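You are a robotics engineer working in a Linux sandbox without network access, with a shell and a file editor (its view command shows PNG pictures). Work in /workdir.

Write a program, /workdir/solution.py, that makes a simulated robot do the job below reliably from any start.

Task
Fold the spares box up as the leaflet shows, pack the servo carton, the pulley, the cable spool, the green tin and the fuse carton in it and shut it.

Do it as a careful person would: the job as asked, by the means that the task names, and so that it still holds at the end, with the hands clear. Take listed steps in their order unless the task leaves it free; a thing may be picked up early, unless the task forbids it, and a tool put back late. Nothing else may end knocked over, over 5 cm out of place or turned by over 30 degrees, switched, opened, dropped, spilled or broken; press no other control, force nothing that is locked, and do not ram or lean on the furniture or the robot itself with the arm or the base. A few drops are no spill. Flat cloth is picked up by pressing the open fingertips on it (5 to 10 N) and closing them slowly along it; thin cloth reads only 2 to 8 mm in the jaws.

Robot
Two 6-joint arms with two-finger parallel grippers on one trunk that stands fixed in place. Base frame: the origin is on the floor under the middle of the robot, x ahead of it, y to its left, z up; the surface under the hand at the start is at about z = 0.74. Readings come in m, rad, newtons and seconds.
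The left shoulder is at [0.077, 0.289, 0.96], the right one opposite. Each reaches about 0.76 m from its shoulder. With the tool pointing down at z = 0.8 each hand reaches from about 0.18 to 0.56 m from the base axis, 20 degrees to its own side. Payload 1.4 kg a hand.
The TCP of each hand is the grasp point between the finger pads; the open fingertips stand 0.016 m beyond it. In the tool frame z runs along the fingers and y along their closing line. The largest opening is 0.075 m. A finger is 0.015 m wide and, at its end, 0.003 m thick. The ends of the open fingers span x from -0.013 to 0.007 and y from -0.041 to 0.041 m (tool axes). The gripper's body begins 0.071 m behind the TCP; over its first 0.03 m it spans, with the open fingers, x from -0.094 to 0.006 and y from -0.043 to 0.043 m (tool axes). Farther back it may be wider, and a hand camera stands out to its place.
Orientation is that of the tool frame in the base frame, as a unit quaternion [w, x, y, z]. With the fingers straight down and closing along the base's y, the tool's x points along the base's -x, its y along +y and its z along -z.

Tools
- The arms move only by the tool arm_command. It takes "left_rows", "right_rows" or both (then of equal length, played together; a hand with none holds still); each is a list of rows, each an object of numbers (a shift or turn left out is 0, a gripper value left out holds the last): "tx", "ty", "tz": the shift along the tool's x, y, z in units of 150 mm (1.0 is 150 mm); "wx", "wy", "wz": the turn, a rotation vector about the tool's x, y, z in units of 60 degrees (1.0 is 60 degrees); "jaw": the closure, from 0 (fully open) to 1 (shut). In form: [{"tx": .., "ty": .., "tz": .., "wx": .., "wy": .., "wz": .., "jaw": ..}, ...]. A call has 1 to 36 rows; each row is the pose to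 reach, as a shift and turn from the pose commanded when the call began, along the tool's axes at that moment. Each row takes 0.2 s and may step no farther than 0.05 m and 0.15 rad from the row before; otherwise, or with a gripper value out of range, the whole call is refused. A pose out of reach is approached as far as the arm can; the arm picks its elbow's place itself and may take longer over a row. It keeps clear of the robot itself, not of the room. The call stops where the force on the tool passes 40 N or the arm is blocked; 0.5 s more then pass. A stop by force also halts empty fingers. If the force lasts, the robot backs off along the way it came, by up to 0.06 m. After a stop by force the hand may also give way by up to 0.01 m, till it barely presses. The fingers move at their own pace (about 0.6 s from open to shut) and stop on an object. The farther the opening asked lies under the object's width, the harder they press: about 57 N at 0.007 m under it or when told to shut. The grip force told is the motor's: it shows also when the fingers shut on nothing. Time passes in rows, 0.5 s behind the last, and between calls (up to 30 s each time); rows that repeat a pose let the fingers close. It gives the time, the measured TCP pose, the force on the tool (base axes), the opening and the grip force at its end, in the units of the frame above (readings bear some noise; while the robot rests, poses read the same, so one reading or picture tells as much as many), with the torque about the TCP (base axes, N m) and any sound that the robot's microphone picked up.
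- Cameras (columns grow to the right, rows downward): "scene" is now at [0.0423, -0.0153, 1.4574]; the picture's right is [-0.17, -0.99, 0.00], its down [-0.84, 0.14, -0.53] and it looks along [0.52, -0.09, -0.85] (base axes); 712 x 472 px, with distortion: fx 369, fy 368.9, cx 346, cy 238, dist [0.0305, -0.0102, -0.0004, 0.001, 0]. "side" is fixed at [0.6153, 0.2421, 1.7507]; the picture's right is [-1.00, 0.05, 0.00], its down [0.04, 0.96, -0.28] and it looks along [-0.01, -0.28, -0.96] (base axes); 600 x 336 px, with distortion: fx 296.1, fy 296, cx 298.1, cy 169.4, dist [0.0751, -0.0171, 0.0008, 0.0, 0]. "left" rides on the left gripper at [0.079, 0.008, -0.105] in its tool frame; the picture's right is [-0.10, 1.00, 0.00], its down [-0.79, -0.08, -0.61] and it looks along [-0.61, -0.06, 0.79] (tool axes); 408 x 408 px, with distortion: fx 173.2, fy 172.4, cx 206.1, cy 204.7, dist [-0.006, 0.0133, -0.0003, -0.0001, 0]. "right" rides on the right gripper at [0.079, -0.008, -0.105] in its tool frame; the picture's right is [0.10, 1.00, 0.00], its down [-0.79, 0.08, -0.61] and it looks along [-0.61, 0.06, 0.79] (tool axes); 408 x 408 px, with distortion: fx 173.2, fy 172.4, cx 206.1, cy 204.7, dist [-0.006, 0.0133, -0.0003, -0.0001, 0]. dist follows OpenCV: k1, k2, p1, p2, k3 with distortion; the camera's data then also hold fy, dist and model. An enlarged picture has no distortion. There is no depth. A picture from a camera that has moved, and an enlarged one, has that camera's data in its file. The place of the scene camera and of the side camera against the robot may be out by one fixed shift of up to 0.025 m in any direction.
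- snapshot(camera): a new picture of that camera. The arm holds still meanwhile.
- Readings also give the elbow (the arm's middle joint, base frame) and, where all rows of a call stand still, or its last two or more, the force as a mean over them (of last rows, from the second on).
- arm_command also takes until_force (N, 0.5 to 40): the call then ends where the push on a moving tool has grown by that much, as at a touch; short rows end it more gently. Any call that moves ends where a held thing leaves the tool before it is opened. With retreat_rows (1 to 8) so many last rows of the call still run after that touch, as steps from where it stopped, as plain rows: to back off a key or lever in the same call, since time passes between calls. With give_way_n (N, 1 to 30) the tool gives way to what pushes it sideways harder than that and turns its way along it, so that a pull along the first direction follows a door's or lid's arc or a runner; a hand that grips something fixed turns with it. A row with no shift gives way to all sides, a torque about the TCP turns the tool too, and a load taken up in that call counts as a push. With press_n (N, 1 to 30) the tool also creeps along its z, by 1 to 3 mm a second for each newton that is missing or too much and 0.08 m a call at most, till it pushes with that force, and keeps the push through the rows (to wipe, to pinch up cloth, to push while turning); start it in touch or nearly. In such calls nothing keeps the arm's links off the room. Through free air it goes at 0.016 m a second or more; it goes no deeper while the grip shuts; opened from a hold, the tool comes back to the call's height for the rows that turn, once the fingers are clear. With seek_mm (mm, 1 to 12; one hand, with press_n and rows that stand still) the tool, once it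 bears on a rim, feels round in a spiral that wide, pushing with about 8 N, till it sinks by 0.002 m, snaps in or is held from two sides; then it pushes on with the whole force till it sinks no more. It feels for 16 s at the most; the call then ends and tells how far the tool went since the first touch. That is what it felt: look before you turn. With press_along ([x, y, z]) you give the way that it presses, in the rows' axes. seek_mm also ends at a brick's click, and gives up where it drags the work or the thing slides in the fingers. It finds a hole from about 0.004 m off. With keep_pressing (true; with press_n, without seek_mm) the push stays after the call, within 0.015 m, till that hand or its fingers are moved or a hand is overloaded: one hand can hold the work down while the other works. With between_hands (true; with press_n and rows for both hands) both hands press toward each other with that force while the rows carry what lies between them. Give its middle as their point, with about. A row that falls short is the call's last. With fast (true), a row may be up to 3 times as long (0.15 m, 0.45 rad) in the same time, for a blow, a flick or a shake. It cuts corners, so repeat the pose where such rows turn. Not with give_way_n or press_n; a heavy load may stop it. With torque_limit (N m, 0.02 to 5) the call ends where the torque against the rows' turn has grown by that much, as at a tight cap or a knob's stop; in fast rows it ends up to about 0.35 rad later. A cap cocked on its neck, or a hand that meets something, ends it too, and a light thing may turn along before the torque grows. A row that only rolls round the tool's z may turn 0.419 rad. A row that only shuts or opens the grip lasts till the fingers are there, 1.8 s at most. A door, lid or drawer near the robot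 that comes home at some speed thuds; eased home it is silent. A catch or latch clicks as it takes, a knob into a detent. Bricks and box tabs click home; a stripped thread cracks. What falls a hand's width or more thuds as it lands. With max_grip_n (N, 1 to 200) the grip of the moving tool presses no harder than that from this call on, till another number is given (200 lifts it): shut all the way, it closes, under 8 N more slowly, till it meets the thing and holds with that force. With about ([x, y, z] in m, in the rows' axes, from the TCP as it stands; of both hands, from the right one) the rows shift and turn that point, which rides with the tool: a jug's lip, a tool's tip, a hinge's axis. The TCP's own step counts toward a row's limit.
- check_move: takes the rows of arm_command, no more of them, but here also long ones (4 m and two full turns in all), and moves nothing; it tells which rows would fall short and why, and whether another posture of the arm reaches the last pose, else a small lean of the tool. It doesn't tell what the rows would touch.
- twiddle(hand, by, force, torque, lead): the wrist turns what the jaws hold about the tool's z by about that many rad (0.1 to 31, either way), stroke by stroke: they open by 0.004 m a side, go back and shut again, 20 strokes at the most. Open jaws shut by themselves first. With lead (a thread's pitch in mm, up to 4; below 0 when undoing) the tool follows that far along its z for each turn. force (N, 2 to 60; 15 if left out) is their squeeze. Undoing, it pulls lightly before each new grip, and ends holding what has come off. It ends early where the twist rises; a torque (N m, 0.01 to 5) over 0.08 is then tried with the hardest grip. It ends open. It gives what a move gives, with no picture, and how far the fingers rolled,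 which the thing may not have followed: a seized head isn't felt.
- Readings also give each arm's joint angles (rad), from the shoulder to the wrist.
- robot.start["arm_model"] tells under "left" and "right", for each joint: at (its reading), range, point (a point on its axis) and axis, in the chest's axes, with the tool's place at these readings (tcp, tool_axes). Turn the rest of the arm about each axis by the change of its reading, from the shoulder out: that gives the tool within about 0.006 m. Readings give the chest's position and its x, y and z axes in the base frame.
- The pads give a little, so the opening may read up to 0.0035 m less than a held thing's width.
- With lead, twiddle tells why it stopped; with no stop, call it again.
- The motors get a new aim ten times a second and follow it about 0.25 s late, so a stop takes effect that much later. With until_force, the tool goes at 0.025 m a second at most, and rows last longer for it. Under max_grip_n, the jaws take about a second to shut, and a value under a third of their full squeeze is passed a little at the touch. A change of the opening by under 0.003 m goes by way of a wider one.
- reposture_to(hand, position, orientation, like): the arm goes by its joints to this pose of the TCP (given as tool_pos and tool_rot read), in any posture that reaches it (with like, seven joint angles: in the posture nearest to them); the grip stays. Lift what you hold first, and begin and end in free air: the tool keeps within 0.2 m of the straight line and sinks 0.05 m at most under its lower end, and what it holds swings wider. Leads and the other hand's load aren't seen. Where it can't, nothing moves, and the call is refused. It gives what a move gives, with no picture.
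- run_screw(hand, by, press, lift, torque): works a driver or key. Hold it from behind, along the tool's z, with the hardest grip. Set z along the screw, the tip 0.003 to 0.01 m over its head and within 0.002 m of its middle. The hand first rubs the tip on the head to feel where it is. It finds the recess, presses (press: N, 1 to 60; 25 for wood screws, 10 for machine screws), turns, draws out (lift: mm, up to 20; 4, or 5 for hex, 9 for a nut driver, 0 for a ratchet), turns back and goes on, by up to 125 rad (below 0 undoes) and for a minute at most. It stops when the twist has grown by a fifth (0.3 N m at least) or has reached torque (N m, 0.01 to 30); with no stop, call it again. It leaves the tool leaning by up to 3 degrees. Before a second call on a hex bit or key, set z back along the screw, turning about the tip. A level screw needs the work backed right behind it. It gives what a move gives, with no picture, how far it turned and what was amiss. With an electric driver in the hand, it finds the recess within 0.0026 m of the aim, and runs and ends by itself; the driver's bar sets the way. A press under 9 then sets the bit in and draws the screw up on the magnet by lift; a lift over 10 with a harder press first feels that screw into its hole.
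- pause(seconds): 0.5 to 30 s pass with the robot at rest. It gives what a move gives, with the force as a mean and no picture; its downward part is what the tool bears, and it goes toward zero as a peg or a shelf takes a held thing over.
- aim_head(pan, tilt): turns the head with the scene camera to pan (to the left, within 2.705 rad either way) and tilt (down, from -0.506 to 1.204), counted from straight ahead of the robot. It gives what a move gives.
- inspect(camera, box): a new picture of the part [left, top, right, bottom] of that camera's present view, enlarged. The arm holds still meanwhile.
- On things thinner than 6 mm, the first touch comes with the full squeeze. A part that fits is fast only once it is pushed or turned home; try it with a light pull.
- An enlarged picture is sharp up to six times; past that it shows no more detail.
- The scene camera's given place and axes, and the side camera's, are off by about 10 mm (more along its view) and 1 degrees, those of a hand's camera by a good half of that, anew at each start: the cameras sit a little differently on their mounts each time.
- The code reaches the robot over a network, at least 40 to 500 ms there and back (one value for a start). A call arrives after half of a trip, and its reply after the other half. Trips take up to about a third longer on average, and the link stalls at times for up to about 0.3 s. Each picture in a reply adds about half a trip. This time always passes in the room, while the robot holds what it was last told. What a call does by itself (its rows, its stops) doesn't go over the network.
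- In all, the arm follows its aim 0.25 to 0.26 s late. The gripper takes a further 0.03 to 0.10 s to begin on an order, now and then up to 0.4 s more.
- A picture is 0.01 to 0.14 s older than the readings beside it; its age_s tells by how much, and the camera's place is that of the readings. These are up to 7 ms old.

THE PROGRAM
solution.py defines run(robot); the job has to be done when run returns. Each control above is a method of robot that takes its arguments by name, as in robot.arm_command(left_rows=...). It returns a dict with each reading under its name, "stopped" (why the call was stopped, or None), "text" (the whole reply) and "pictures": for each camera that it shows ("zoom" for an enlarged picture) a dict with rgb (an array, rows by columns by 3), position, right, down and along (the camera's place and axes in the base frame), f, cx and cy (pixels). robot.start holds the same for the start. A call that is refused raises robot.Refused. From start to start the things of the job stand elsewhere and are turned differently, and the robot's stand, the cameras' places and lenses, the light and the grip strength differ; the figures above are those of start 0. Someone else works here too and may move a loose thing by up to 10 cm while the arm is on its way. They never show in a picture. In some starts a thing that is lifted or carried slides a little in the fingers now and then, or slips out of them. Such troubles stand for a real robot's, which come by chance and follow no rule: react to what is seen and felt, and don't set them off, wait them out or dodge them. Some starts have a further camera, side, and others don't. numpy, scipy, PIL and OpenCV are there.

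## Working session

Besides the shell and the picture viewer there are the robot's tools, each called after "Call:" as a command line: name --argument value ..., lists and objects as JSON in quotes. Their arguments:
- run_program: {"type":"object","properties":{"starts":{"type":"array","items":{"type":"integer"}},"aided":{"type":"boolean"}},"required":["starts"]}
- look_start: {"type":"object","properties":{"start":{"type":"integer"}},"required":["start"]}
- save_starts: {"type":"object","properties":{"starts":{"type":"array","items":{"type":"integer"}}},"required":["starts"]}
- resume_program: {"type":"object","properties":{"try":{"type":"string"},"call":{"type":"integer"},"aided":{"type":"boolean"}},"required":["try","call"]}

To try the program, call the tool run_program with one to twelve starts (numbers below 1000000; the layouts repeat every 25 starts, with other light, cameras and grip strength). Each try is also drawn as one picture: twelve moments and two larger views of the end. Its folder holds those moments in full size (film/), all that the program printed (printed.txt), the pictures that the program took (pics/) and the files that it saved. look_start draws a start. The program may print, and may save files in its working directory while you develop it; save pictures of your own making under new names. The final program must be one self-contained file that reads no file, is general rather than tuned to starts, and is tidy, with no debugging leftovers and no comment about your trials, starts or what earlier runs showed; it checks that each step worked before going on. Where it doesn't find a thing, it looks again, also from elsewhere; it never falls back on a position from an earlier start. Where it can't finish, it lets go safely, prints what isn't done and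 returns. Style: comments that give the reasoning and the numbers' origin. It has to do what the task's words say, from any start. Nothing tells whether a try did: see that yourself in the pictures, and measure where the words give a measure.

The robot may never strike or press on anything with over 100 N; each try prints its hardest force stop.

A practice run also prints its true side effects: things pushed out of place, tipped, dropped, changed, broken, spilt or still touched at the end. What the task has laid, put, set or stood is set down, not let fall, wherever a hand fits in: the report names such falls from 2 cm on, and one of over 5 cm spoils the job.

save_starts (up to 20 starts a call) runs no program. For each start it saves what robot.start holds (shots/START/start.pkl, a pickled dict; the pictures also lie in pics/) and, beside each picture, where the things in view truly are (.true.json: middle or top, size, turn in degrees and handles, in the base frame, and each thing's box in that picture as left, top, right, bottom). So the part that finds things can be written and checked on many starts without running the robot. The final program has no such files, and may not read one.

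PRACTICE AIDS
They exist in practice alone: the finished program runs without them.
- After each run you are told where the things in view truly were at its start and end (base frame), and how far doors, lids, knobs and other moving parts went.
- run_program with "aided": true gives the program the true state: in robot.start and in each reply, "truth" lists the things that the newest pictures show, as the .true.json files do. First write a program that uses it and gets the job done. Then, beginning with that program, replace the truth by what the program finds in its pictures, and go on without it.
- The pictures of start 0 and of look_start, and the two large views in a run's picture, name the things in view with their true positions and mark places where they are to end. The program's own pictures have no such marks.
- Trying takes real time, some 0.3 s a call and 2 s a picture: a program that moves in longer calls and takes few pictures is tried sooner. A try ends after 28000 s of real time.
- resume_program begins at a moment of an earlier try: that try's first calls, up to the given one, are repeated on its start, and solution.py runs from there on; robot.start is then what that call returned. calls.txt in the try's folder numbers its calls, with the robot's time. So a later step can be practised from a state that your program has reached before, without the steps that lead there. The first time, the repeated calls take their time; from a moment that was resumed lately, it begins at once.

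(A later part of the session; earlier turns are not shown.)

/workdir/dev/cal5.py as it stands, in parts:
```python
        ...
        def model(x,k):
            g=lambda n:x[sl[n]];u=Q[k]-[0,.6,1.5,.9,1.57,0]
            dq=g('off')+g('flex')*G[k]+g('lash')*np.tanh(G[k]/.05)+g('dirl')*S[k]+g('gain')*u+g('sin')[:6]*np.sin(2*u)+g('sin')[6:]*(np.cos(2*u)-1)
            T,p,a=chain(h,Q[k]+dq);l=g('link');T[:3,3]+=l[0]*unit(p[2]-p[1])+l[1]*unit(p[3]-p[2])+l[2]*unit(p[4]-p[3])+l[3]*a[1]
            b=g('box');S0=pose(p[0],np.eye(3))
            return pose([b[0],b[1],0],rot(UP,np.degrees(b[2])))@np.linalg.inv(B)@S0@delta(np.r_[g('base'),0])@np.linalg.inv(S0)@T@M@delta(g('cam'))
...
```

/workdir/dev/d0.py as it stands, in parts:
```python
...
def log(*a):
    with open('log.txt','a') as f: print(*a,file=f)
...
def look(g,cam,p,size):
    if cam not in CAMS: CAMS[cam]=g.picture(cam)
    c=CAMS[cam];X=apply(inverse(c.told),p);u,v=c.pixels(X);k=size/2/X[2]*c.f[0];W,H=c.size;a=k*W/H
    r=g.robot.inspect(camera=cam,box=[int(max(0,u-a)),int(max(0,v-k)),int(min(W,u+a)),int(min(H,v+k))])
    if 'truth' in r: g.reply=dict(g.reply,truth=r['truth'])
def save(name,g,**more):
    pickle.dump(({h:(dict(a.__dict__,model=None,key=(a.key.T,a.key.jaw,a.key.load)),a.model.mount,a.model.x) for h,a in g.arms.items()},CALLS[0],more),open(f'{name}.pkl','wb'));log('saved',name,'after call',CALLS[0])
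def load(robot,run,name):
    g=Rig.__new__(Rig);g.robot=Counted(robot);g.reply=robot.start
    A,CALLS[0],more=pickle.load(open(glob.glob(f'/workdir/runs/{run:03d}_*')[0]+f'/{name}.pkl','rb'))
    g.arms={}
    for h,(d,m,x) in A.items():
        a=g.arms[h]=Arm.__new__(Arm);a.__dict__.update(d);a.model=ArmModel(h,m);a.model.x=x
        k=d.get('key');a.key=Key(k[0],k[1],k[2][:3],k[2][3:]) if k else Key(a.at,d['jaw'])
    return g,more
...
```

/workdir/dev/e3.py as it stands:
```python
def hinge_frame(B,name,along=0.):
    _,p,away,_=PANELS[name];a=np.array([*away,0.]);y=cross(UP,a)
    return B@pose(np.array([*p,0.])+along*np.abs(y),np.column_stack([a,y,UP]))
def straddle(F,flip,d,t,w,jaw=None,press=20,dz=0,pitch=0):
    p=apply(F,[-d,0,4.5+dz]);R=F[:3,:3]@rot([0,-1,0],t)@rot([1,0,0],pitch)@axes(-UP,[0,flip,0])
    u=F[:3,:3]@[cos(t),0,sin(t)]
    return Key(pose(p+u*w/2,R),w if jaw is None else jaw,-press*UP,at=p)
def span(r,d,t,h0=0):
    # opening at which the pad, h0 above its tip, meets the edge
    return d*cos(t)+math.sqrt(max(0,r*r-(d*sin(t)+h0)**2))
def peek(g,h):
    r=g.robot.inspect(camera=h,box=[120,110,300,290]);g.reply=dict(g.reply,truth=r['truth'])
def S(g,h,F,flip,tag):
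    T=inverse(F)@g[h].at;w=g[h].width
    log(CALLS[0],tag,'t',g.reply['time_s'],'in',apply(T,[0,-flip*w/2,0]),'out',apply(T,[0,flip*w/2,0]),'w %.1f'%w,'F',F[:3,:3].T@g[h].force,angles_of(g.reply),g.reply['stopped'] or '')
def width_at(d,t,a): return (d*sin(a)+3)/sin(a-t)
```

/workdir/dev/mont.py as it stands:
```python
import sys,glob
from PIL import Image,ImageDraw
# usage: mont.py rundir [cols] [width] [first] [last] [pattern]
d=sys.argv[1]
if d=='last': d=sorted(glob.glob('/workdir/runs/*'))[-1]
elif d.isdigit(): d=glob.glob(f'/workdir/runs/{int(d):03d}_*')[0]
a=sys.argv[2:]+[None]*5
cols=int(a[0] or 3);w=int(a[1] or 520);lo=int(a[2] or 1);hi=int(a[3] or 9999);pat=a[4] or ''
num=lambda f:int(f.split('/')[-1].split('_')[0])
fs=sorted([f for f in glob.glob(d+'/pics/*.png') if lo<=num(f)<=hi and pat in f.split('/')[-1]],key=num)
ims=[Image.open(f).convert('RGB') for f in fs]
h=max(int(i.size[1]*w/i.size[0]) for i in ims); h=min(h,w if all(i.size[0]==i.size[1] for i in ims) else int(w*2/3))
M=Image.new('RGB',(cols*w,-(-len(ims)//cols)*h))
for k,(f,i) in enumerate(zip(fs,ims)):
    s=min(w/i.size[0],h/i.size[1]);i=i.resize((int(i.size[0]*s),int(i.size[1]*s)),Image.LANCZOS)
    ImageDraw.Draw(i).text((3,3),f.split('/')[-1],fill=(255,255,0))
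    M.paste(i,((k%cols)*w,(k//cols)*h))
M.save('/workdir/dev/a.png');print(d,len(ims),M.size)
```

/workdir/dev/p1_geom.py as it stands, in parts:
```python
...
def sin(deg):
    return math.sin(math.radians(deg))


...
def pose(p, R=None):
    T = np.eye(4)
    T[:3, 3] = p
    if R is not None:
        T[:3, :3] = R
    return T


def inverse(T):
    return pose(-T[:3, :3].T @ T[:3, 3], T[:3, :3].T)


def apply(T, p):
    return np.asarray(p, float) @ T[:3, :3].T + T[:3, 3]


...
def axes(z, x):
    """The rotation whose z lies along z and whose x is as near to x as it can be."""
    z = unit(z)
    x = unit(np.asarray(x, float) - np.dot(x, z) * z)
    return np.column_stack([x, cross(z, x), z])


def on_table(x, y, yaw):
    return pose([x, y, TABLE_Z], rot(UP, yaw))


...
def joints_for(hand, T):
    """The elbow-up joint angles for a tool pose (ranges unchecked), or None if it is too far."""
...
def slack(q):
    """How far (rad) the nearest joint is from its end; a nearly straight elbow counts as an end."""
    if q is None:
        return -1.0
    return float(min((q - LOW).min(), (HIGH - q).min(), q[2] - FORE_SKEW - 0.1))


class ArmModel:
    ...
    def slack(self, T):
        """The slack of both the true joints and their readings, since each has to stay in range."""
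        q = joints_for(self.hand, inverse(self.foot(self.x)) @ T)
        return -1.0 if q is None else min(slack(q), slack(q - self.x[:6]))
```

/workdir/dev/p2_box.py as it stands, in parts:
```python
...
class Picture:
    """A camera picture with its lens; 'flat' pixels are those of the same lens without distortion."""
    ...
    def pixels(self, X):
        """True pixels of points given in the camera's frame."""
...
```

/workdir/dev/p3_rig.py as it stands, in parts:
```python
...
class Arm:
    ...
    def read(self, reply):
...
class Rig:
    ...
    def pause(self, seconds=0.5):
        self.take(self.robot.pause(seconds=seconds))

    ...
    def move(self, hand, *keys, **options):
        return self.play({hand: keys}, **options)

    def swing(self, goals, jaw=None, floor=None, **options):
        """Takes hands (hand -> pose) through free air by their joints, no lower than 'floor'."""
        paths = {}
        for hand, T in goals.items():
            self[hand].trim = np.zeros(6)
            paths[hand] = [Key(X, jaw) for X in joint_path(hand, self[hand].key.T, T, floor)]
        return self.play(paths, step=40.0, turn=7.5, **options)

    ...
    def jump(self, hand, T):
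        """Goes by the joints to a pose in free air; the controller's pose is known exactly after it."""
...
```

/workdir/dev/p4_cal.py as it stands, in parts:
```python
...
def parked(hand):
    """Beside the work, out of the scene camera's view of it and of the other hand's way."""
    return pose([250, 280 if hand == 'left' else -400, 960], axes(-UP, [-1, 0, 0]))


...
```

View /workdir/dev/a.png

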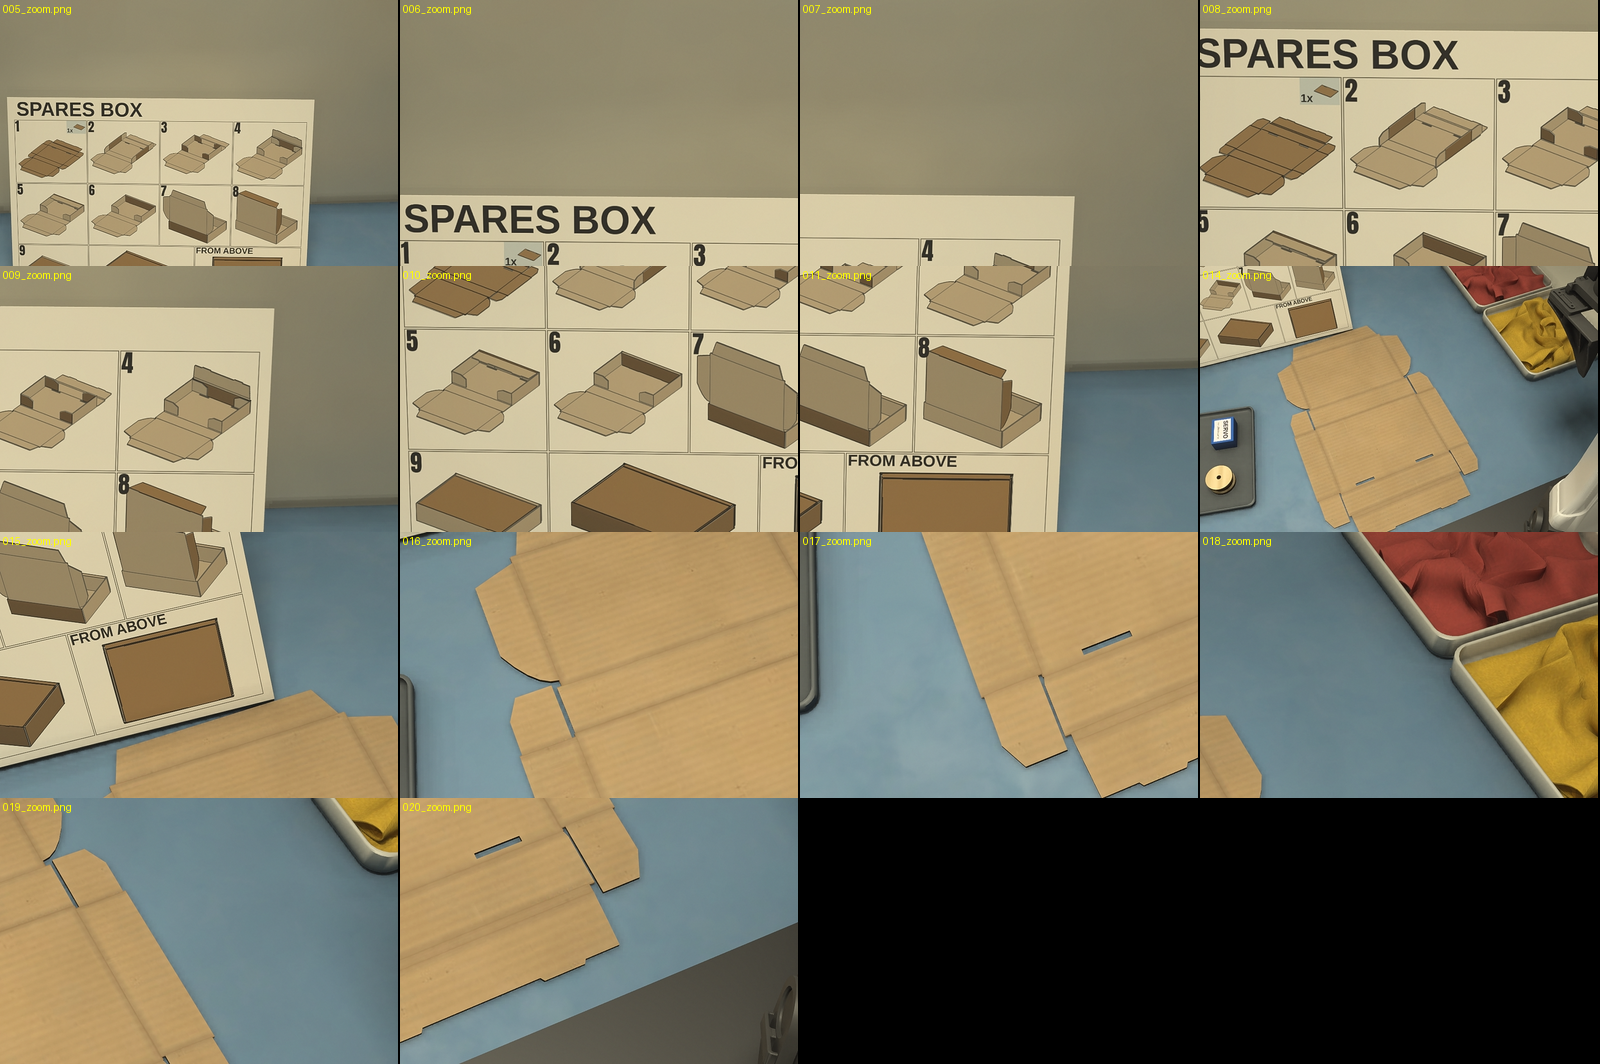

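```bash
cd /workdir/dev; cat > e2.py <<'E'
def run(robot):
    g,m=load(robot,9,'cal');B=m['B']
    h='left';g.jump(h,parked(h))
    shots=[]
    for x,jaw in (([-.8,0,-.6],75),([-.6,0,.8],75),([-.6,0,.8],0)):
        T=pose([400,-60,930],axes([0.3,-1,-.25],x))
        if g[h].model.slack(T)<.05: log('skip',x,g[h].model.slack(T));continue
        g.swing({h:T},jaw,hold=2)
        look(g,'scene',apply(T,[-20,0,-120]),330);shots.append((g[h].at,g[h].width,g[h].q));look(g,'side',apply(T,[-20,0,-120]),330)
    pickle.dump(shots,open('shots.pkl','wb'))
    g.swing({h:parked(h)})
    for name,along,r,d,rests in (('right side',0,45,24,[0,27]),('right wing',180,36.2,32,[0])):
        F=hinge_frame(B,name,along);T=45
        flip,pitch=max(((f,p) for f in(1,-1) for p in(0,-10,10,-20,20)),key=lambda c:min(.2,*[g[h].model.slack(straddle(F,c[0],d,t,75,pitch=c[1]).T) for t in(-2,20,T)])-abs(c[1])*.002)
        log(name,flip,pitch)
        H=lambda *a,**k:straddle(F,flip,d,*a,pitch=pitch,**k)
        g.swing({h:H(-2,75,dz=60).T},75);g.move(h,H(-2,75,press=0),H(-2,75,press=10),H(-2,75),step=8,hold=1);peek(g,h);S(g,h,F,flip,'down')
        for a0 in rests:
            h0=r*sin(a0)
            g.move(h,H(-2,span(r,d,0,h0),span(r,d,0,h0)-6),hold=3,max_grip_n=14);S(g,h,F,flip,'grip')
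            g.move(h,*[H(t,span(r,d,t,h0),span(r,d,t,h0)-6) for t in (2,6,10,15,20,25,30,35,40,T)]);peek(g,h);S(g,h,F,flip,'tilt')
            if a0!=rests[-1]: g.move(h,H(T,75),H(-2,75),hold=1);S(g,h,F,flip,'rest')
        for a,wait in ((135,0),(160,0),(160,10),(160,20),(160,30)) if 'wing' in name else ((135,0),(135,30),(135,30),(135,60)):
            w=width_at(d,T,a)
            g.move(h,H(T,w,w-1),step=4,hold=2);S(g,h,F,flip,f'a{a} {wait}')
            for k in range(0,wait,30): g.pause(min(30,wait))
            if wait==10: peek(g,h)
            g.move(h,H(T,75),step=6,hold=1);S(g,h,F,flip,'rest')
        g.pause(10);S(g,h,F,flip,'rest+10')
        g.move(h,H(15,75),H(15,75,press=0),H(15,75,press=0,dz=70));peek(g,h);S(g,h,F,flip,'away')
    save('a',g,B=B)
E
./mk.sh p1_geom.py p2_box.py p3_rig.py p4_cal.py d0.py e3.py e2.py
cat > t7.py <<'E'
exec(open('/workdir/solution.py').read())
B=on_table(336.8,112.3,-83.4)
for x in ([-.8,0,-.6],[-.6,0,.8],[.6,0,-.8],[.8,0,.6]):
    print(x,slack(joints_for('left',pose([400,-60,930],axes([0.3,-1,-.25],x)))))
for name,along,d in (('right side',0,24),('right wing',180,32)):
  F=hinge_frame(B,name,along)
  for f in(1,-1):
    for p in (-20,0,20): print(name,f,p,[round(slack(joints_for('left',straddle(F,f,d,t,75,pitch=p).T)),2) for t in(-2,20,45)])
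E
python3 t7.py
```

```text
[-0.8, 0, -0.6] 0.8036319470765805
[-0.6, 0, 0.8] -0.19757612733292484
[0.6, 0, -0.8] 0.6998596916210671
[0.8, 0, 0.6] -0.3721391082841303
right side 1 -20 [-0.2, -0.35, -0.52]
right side 1 0 [-0.05, -0.12, -0.14]
right side 1 20 [0.06, 0.04, 0.08]
right side -1 -20 [0.16, 0.63, 0.7]
right side -1 0 [0.64, 1.12, 0.91]
right side -1 20 [1.0, 0.96, 0.62]
right wing 1 -20 [-1.0, -1.0, -0.88]
right wing 1 0 [-0.37, -0.45, -0.47]
right wing 1 20 [-0.32, -0.31, -0.21]
right wing -1 -20 [-1.0, -1.0, -1.0]
right wing -1 0 [-1.0, -1.0, 0.75]
right wing -1 20 [0.44, 1.01, 1.05]
```

```bash
cd /workdir/dev; sed -i 's/(\[-.6,0,.8\],75),(\[-.6,0,.8\],0))/([.6,0,-.8],75),([.6,0,-.8],0))/' e2.py; ./mk.sh p1_geom.py p2_box.py p3_rig.py p4_cal.py d0.py e3.py e2.py; grep -n "for x,jaw" e2.py
```

```text
5:    for x,jaw in (([-.8,0,-.6],75),([.6,0,-.8],75),([.6,0,-.8],0)):
```

Call:
resume_program --try "009_start16" --call 39 --aided true

```text
start 16: the program ran to its end; ended at 376 s after 61 calls; force stops 0; side effects: none; picture: runs/021_start16/film.png
truly, at the start (base frame, m): spares box middle [0.343, 0.111, 0.741], turned -84.0 degrees; servo carton middle [0.406, 0.399, 0.757], turned 139.0 degrees; spares box inside top [0.345, 0.112, 0.743], turned -84.0 degrees; pulley middle [0.334, 0.469, 0.756], turned 139.0 degrees; cable spool middle [0.473, 0.474, 0.756], turned 139.0 degrees; green tin middle [0.412, 0.559, 0.756], turned 139.0 degrees; fuse carton middle [0.526, 0.551, 0.755], turned 139.0 degrees; spares box right front ear middle [0.257, -0.033, 0.741], turned to -0.0 degrees (shut 90.0, open 0.0); spares box front wall middle [0.244, 0.1, 0.741], turned to -0.0 degrees (shut 90.0, open 0.0); spares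 box wall top middle [0.219, 0.098, 0.741], turned to -0.0 degrees (shut 90.0, open 0.0); spares box inner wall middle [0.193, 0.095, 0.741], turned to -0.0 degrees (shut 90.0, open 0.0); spares box right side middle [0.358, -0.022, 0.741], turned to 0.0 degrees (shut 90.0, open 0.0); spares tray middle [0.432, 0.503, 0.746], turned 139.0 degrees; spares box left side middle [0.328, 0.245, 0.741], turned to 0.0 degrees (shut 90.0, open 0.0); spares box right back ear middle [0.456, -0.011, 0.741], turned to 0.0 degrees (shut 90.0, open 0.0); spares box back wall middle [0.442, 0.122, 0.741], turned to -0.0 degrees (shut 90.0, open 0.0)
truly, at the end (base frame, m): spares box middle [0.349, 0.128, 0.742], turned -85.0 degrees; servo carton middle [0.406, 0.399, 0.757], turned 139.0 degrees; spares box inside top [0.35, 0.129, 0.743], turned -85.0 degrees; pulley middle [0.334, 0.469, 0.756], turned 139.0 degrees; cable spool middle [0.473, 0.474, 0.756], turned 139.0 degrees; green tin middle [0.412, 0.559, 0.756], turned 139.0 degrees; fuse carton middle [0.526, 0.551, 0.755], turned 139.0 degrees; spares box right lid wing middle [0.555, 0.023, 0.742], turned to 0.4 degrees (shut 90.0, open 0.0); spares box right back ear middle [0.459, 0.008, 0.754], turned to 0.1 degrees (shut 90.0, open 0.0); spares box lid middle [0.541, 0.146, 0.741], turned to 0.0 degrees (shut 90.0, open 0.0); spares box back wall middle [0.448, 0.137, 0.742], turned to -0.0 degrees (shut 90.0, open 0.0); spares box right side middle [0.36, -0.001, 0.754], turned to 34.2 degrees (shut 90.0, open 0.0); spares box lid flap middle [0.63, 0.154, 0.742], turned to 0.2 degrees (shut 90.0, open 0.0); spares box left lid wing middle [0.533, 0.27, 0.742], turned to 0.2 degrees (shut 90.0, open 0.0);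 spares box left back ear middle [0.435, 0.271, 0.742], turned to 0.0 degrees (shut 90.0, open 0.0); spares box right front ear middle [0.259, -0.01, 0.754], turned to -0.0 degrees (shut 90.0, open 0.0)
truly, parts that move: spares box right front ear turns from 90 (shut) to 0 (open) degrees: -0 at the start, -0 to -0 on the way, -0 at the end; spares box front wall turns from 90 (shut) to 0 (open) degrees: -0 at the start, -0 to 0.3 on the way, 0.2 at the end; spares box wall top turns from 90 (shut) to 0 (open) degrees: -0 at the start, -0 to -0 on the way, -0 at the end; spares box inner wall turns from 90 (shut) to 0 (open) degrees: -0 at the start, -0 to -0 on the way, -0 at the end; spares box right side turns from 90 (shut) to 0 (open) degrees: 0 at the start, 0 to 64.8 on the way, 34.2 at the end; spares box left side turns from 90 (shut) to 0 (open) degrees: 0 at the start, 0 to 0 on the way, 0 at the end; spares box right back ear turns from 90 (shut) to 0 (open) degrees: 0 at the start, 0 to 0.1 on the way, 0.1 at the end; spares box back wall turns from 90 (shut) to 0 (open) degrees: -0 at the start, -0.1 to 0.2 on the way, -0 at the end
```

```bash
cd /workdir; cat runs/021*/log.txt | cut -c1-200; python3 dev/mont.py last 4 400 52 200 zoom; ls runs/021*/pics | tail -32 | grep png | tr '\n' ' '
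```

```text
right side -1 0
55 down t 96.8 in [-22.3   1.1   2.1] out [52.6  1.2 -0.3] w 74.9 F [ 1.  -0.5 17.6]  box[343. 111. 741.] y-84 t0 
56 grip t 98.3 in [-20.6  -0.5   1.9] out [46.1 -0.9 -0.3] w 66.8 F [ 1.5  0.1 18.9] rs=1 box[343. 111. 741.] y-84 t0 
58 tilt t 101.6 in [-24.2  -2.7   3.2] out [14.7 -2.7 40.8] w 54.1 F [ 0.6 -0.2 19. ] rs=7 box[343. 111. 741.] y-84 t0 
59 rest t 104.2 in [-20.3  -0.6   2. ] out [54.5 -0.4  1. ] w 74.8 F [-0.5 -0.2 18.6] rs=7 box[343. 111. 741.] y-84 t0 
60 grip t 105.6 in [-21.3   0.5   2. ] out [45.4  0.8  0.6] w 66.7 F [ 1.   0.4 18.7] rs=8 box[343. 110. 741.] y-84 t0 
62 tilt t 108.4 in [-20.4  -1.6   3. ] out [11.9 -2.  35.7] w 46.0 F [ 3.1  0.8 16.3] rs=62 box[344. 121. 741.] y-84 t0 
63 a135 0 t 110.2 in [-18.9  -1.    2.6] out [ 9.1 -1.6 31.9] w 40.5 F [ 5.4  0.1 18.8] rs=56 box[344. 127. 741.] y-84 t0 
64 rest t 112.0 in [-18.4   0.1   3.5] out [32.4 -1.5 56.6] w 73.5 F [ 2.5  0.2 16.2] rs=35 box[344. 127. 741.] y-84 t0 
65 a135 30 t 114.5 in [-19.8  -0.6   2.6] out [-3.3 -0.9 19.1] w 23.3 F [ 4.6 -0.3 18.1] rs=34 box[344. 128. 741.] y-84 t0 
67 rest t 146.9 in [-19.2   0.8   4. ] out [31.3 -0.5 57.4] w 73.5 F [ 2.1  1.  17.3] rs=34 box[344. 129. 741.] y-84 t0 
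68 a135 30 t 149.5 in [-19.2   2.2   3.4] out [-5.6  1.9 16.9] w 19.1 F [ 3.6 -0.5 18.5] rs=34 box[345. 128. 741.] y-84 t0 
70 rest t 181.9 in [-19.8   1.7   3.9] out [31.4  0.5 57. ] w 73.7 F [ 1.4  0.9 17.5] rs=34 box[345. 129. 741.] y-84 t0 
71 a135 60 t 184.4 in [-20.9   2.4   2.6] out [-4.3  2.1 19.4] w 23.6 F [ 4.2  0.4 17.6] rs=34 box[346. 129. 741.] y-84 t0 
74 rest t 247.4 in [-20.7   3.2   3.7] out [30.7  1.8 56.4] w 73.6 F [ 1.7  0.6 16.1] rs=34 box[346. 130. 741.] y-84 t0 
75 rest+10 t 258.0 in [-20.7   3.3   3.7] out [30.7  1.9 56.4] w 73.6 F [ 1.9  0.7 17.3] rs=34 box[346. 130. 741.] y-84 t0 
77 away t 260.9 in [-26.3  -1.6  70.7] out [46.1 -1.5 90.1] w 75.0 F [-1.5 -2.2 -0.2] rs=34 box[346. 131. 742.] y-84 t0 
right wing -1 20
80 down t 266.5 in [-30.3  -4.8  -0.6] out [44.7 -5.  -2.5] w 75.0 F [ 0.9 -0.5 18.6] rs=34 box[345. 131. 742.] y-84 t0 
81 grip t 268.1 in [-29.2  -4.7  -0.4] out [34.6 -4.9 -2.6] w 63.9 F [ 0.3 -0.  18.8] rs=34 box[346. 130. 742.] y-84 t0 
83 tilt t 271.3 in [-27.   -2.   10.8] out [ 4.7 -2.4 43.4] w 45.5 F [-0.8  0.5 -0.2] rs=34 box[346. 130. 742.] y-85 t0 stopped in row 10 (left hand): the arm was blocked (hand on something outside); 
84 a135 0 t 274.1 in [-27.   -3.8  10. ] out [-10.2  -3.7  27.3] w 24.2 F [ 2.3  0.7 21.1] rs=34 box[346. 129. 742.] y-85 t0 stopped in row 7 (left hand): the arm was blocked (hand on something outsid
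85 rest t 276.2 in [-24.6  -4.3   9.9] out [26.3 -4.4 65. ] w 75.0 F [-0.1 -0.1 -0.1] rs=34 box[346. 129. 742.] y-85 t0 stopped in row 5 (left hand): the arm was blocked (hand on something outside); t
86 a160 0 t 279.8 in [-24.3  -7.7  10. ] out [-14.   -7.7  20.7] w 14.8 F [ 4.3  0.4 19.7] rs=34 box[346. 129. 742.] y-85 t0 stopped in row 12 (left hand): the arm was blocked (hand on something outsi
87 rest t 281.9 in [-21.9  -7.4  10.3] out [28.7 -7.6 65.6] w 75.0 F [ 0.2 -0.5 -0.4] rs=34 box[347. 129. 742.] y-85 t0 stopped in row 5 (left hand): the arm was blocked (hand on something outside); t
88 a160 10 t 285.7 in [-21.2  -9.1  10.6] out [-11.   -9.1  21.3] w 14.7 F [ 5.   0.3 19.7] rs=34 box[347. 128. 742.] y-85 t0 stopped in row 13 (left hand): the arm was blocked (hand on something outs
91 rest t 298.6 in [-21.4  -8.1  10.7] out [28.3 -9.1 66.8] w 74.9 F [1.1 0.2 0.4] rs=34 box[347. 128. 742.] y-85 t0 stopped in row 5 (left hand): the arm was blocked (hand on something outside); the 
92 a160 20 t 302.4 in [-21.9 -11.    9.8] out [-12.  -10.8  20.3] w 14.4 F [ 3.8 -0.2 19.8] rs=34 box[347. 128. 742.] y-85 t0 stopped in row 13 (left hand): the arm was blocked (hand on something outs
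94 rest t 325.1 in [-20.  -10.5  10.3] out [ 30.1 -10.6  65.9] w 74.9 F [ 0.1 -0.2 -0.7] rs=34 box[348. 128. 742.] y-85 t0 stopped in row 5 (left hand): the arm was blocked (hand on something outside)
95 a160 30 t 328.8 in [-20.3 -12.1  10.9] out [-10.1 -12.1  21.8] w 15.0 F [ 3.9 -1.1 20.9] rs=34 box[348. 128. 742.] y-85 t0 stopped in row 13 (left hand): the arm was blocked (hand on something outs
97 rest t 361.6 in [-18.1 -12.6  10.9] out [ 31.6 -13.2  66.7] w 74.7 F [-0.2 -0.1  0.2] rs=34 box[348. 128. 742.] y-85 t0 stopped in row 5 (left hand): the arm was blocked (hand on something outside)
98 rest+10 t 372.2 in [-21.5 -14.6   7.4] out [ 29.4 -14.2  62.5] w 75.0 F [ 0.  -0.1  1.2] rs=34 box[348. 128. 742.] y-85 t0 
100 away t 376.1 in [-36.3  -6.   55.3] out [37.1 -4.1 71.4] w 75.1 F [-0.6 -1.1  0. ] rs=34 box[349. 128. 742.] y-85 t0 
saved a after call 100
/workdir/runs/021_start16 14 (1600, 1064)
054_scene.png 055_zoom.png 056_side.png 057_zoom.png 059_zoom.png 060_zoom.png 063_zoom.png 064_zoom.png 070_zoom.png 073_zoom.png 078_zoom.png 099_zoom.png 102_zoom.png 105_zoom.png 114_zoom.png 126_zoom.png 
```

View /workdir/dev/a.png

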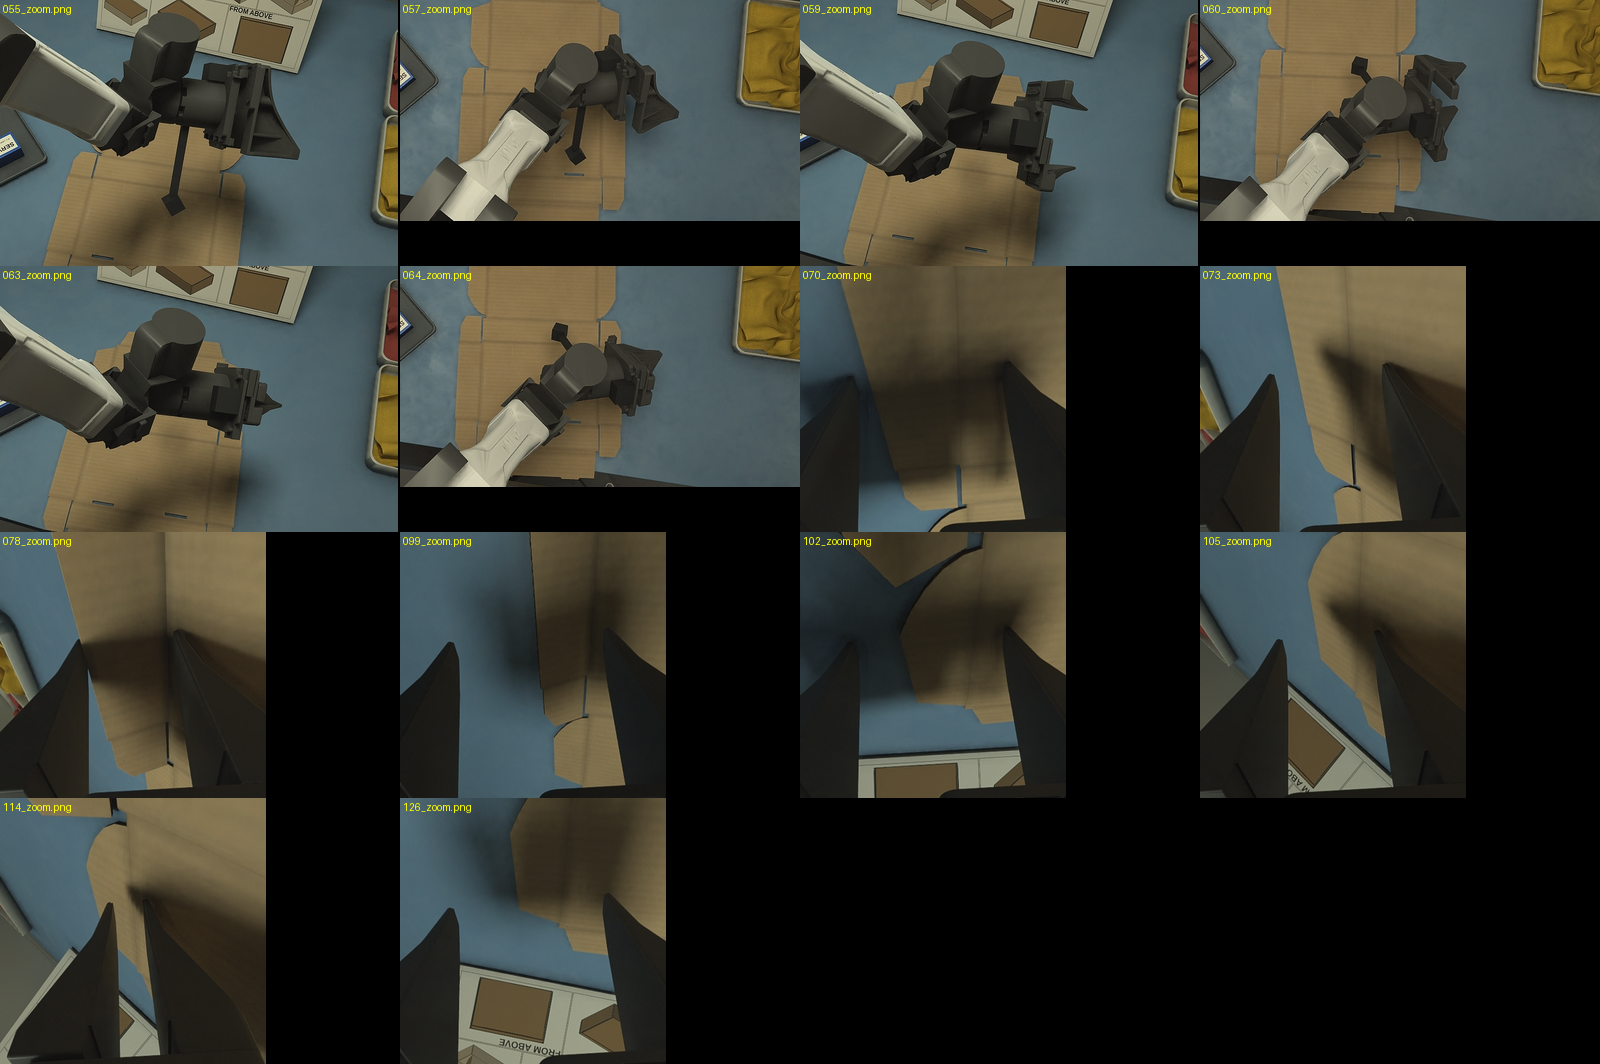

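```bash
cd /workdir/dev; cat > t8.py <<'E'
for f in('p1_geom','p2_box'):exec(open('/workdir/dev/'+f+'.py').read())
import pickle,json,glob
from PIL import Image
d=glob.glob('/workdir/runs/021*')[0];S=pickle.load(open(d+'/shots.pkl','rb'))
out=[]
for n,k,pl in((55,0,'xz'),(59,1,'yz'),(63,2,'yz')):
    j=json.load(open(f'{d}/pics/{n:03d}_zoom.json'));j['rgb']=np.array(Image.open(f'{d}/pics/{n:03d}_zoom.png').convert('RGB'))
    p=Picture(j);T=S[k][0];s=.45
    Z,U=np.meshgrid(-300+np.arange(760)*s,-130+np.arange(560)*s)
    Pn=np.stack([U,U*0+(0),Z] if pl=='xz' else [U*0-20,U,Z],-1)
    print((inverse(T)@p.told)[:3,3])
    uv=p.pixels(apply(inverse(p.told)@T,Pn)).astype('f4');im=cv2.remap(p.rgb,uv[...,0],uv[...,1],cv2.INTER_CUBIC)
    im=np.clip(255*(im/255.)**.6,0,255).astype('u1')
    for z in range(-300,41,20): cv2.line(im,(int((z+300)/s),0),(int((z+300)/s),560),(0,255,255) if z%100==0 else(0,120,120),1)
    for u in range(-120,121,20): cv2.line(im,(0,int((u+130)/s)),(760,int((u+130)/s)),(0,255,255) if u%100==0 else(0,120,120),1)
    out.append(im)
cv2.imwrite('a.png',np.vstack([np.hstack(out[:2]),np.hstack([out[2],out[2]*0])])[...,::-1])
E
python3 t8.py
```

```text
[ -38.14963787 -565.68291473 -301.42634092]
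[-568.24023823   15.05037321 -302.3960138 ]
[-566.93409952   16.94173536 -305.02388688]
```

View /workdir/dev/a.png

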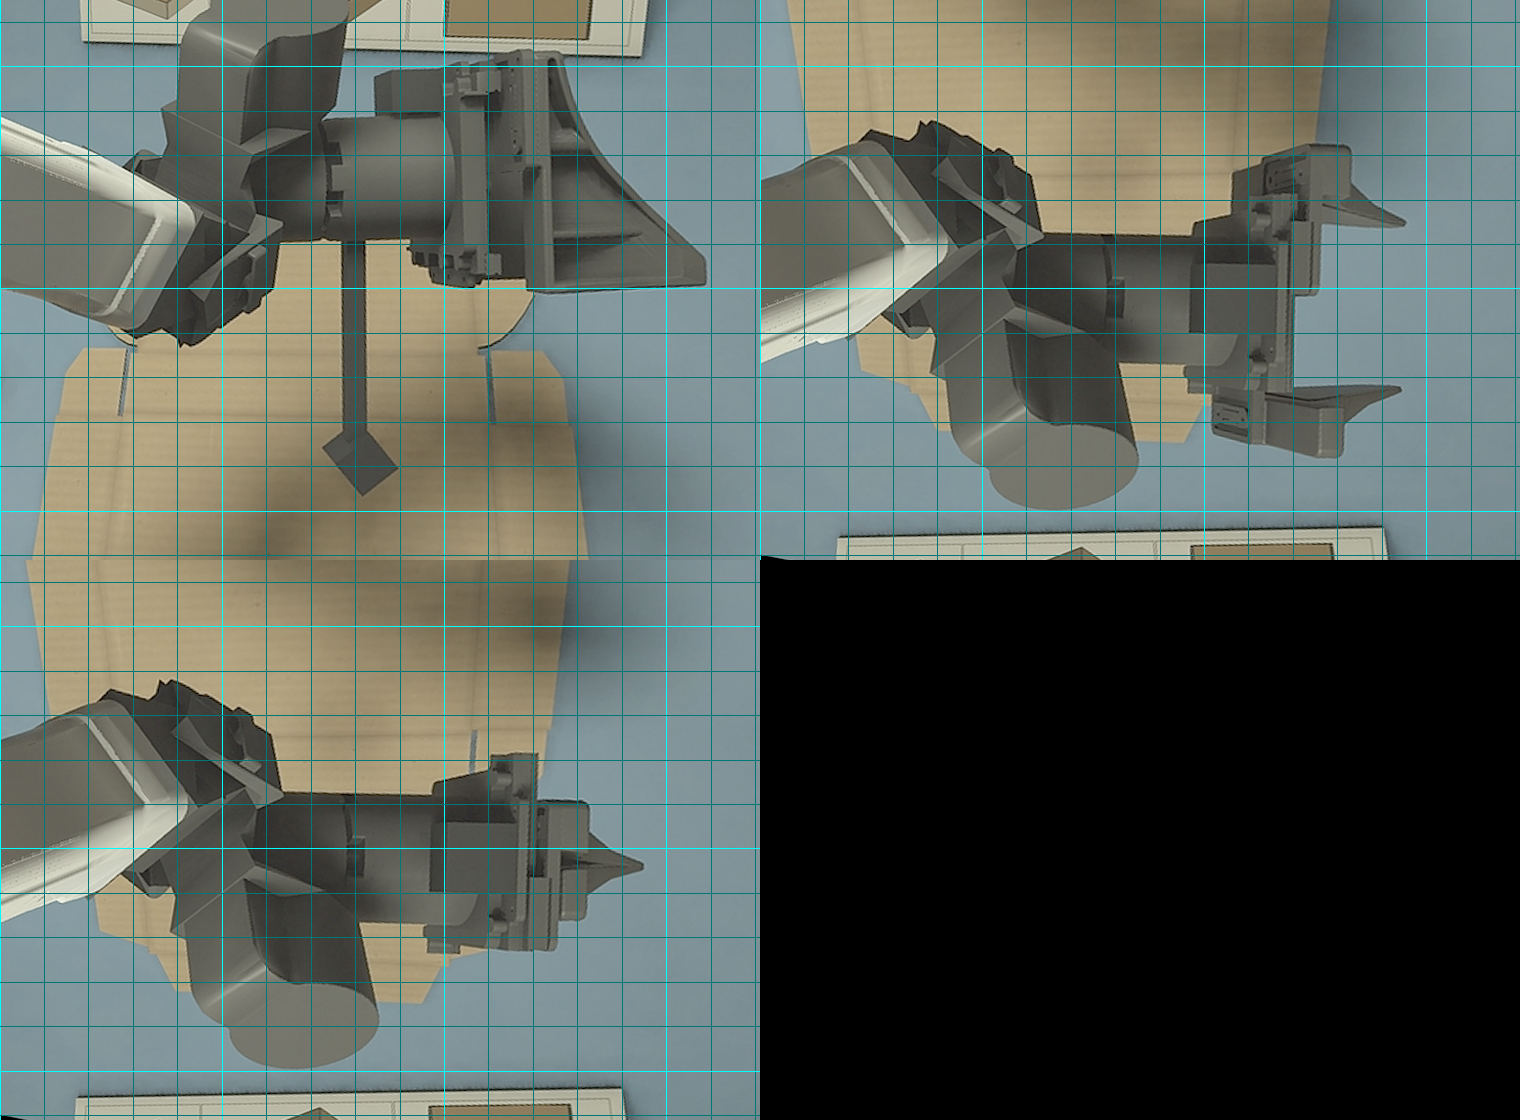

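```bash
cd /workdir
cd dev; cat > t9.py <<'E'
for f in('p1_geom','p2_box'):exec(open('/workdir/dev/'+f+'.py').read())
import pickle
out=[]
for s,c in((0,'scene'),(0,'side'),(18,'scene'),(18,'side')):
    d=pickle.load(open(f'/workdir/shots/{s}/start.pkl','rb'));p=Picture(d['pictures'][c])
    im=np.clip(255*(p.rgb/255.)**.55,0,255).astype('u1');im=cv2.resize(im,(760,int(760*im.shape[0]/im.shape[1])));k=760/p.size[0]
    for x,col in((100,(255,0,0)),(150,(0,255,0))):
        uv=p.pixels(apply(inverse(p.told),[[x,y,893] for y in range(-400,401,50)]))*k
        for u in uv: cv2.circle(im,tuple(int(v) for v in u),2,col,-1)
    out.append(np.pad(im,((0,504-im.shape[0]),(0,0),(0,0))))
cv2.imwrite('a.png',np.vstack([np.hstack(out[:2]),np.hstack(out[2:])])[...,::-1])
E
python3 t9.py
```

```text
(no output)
```

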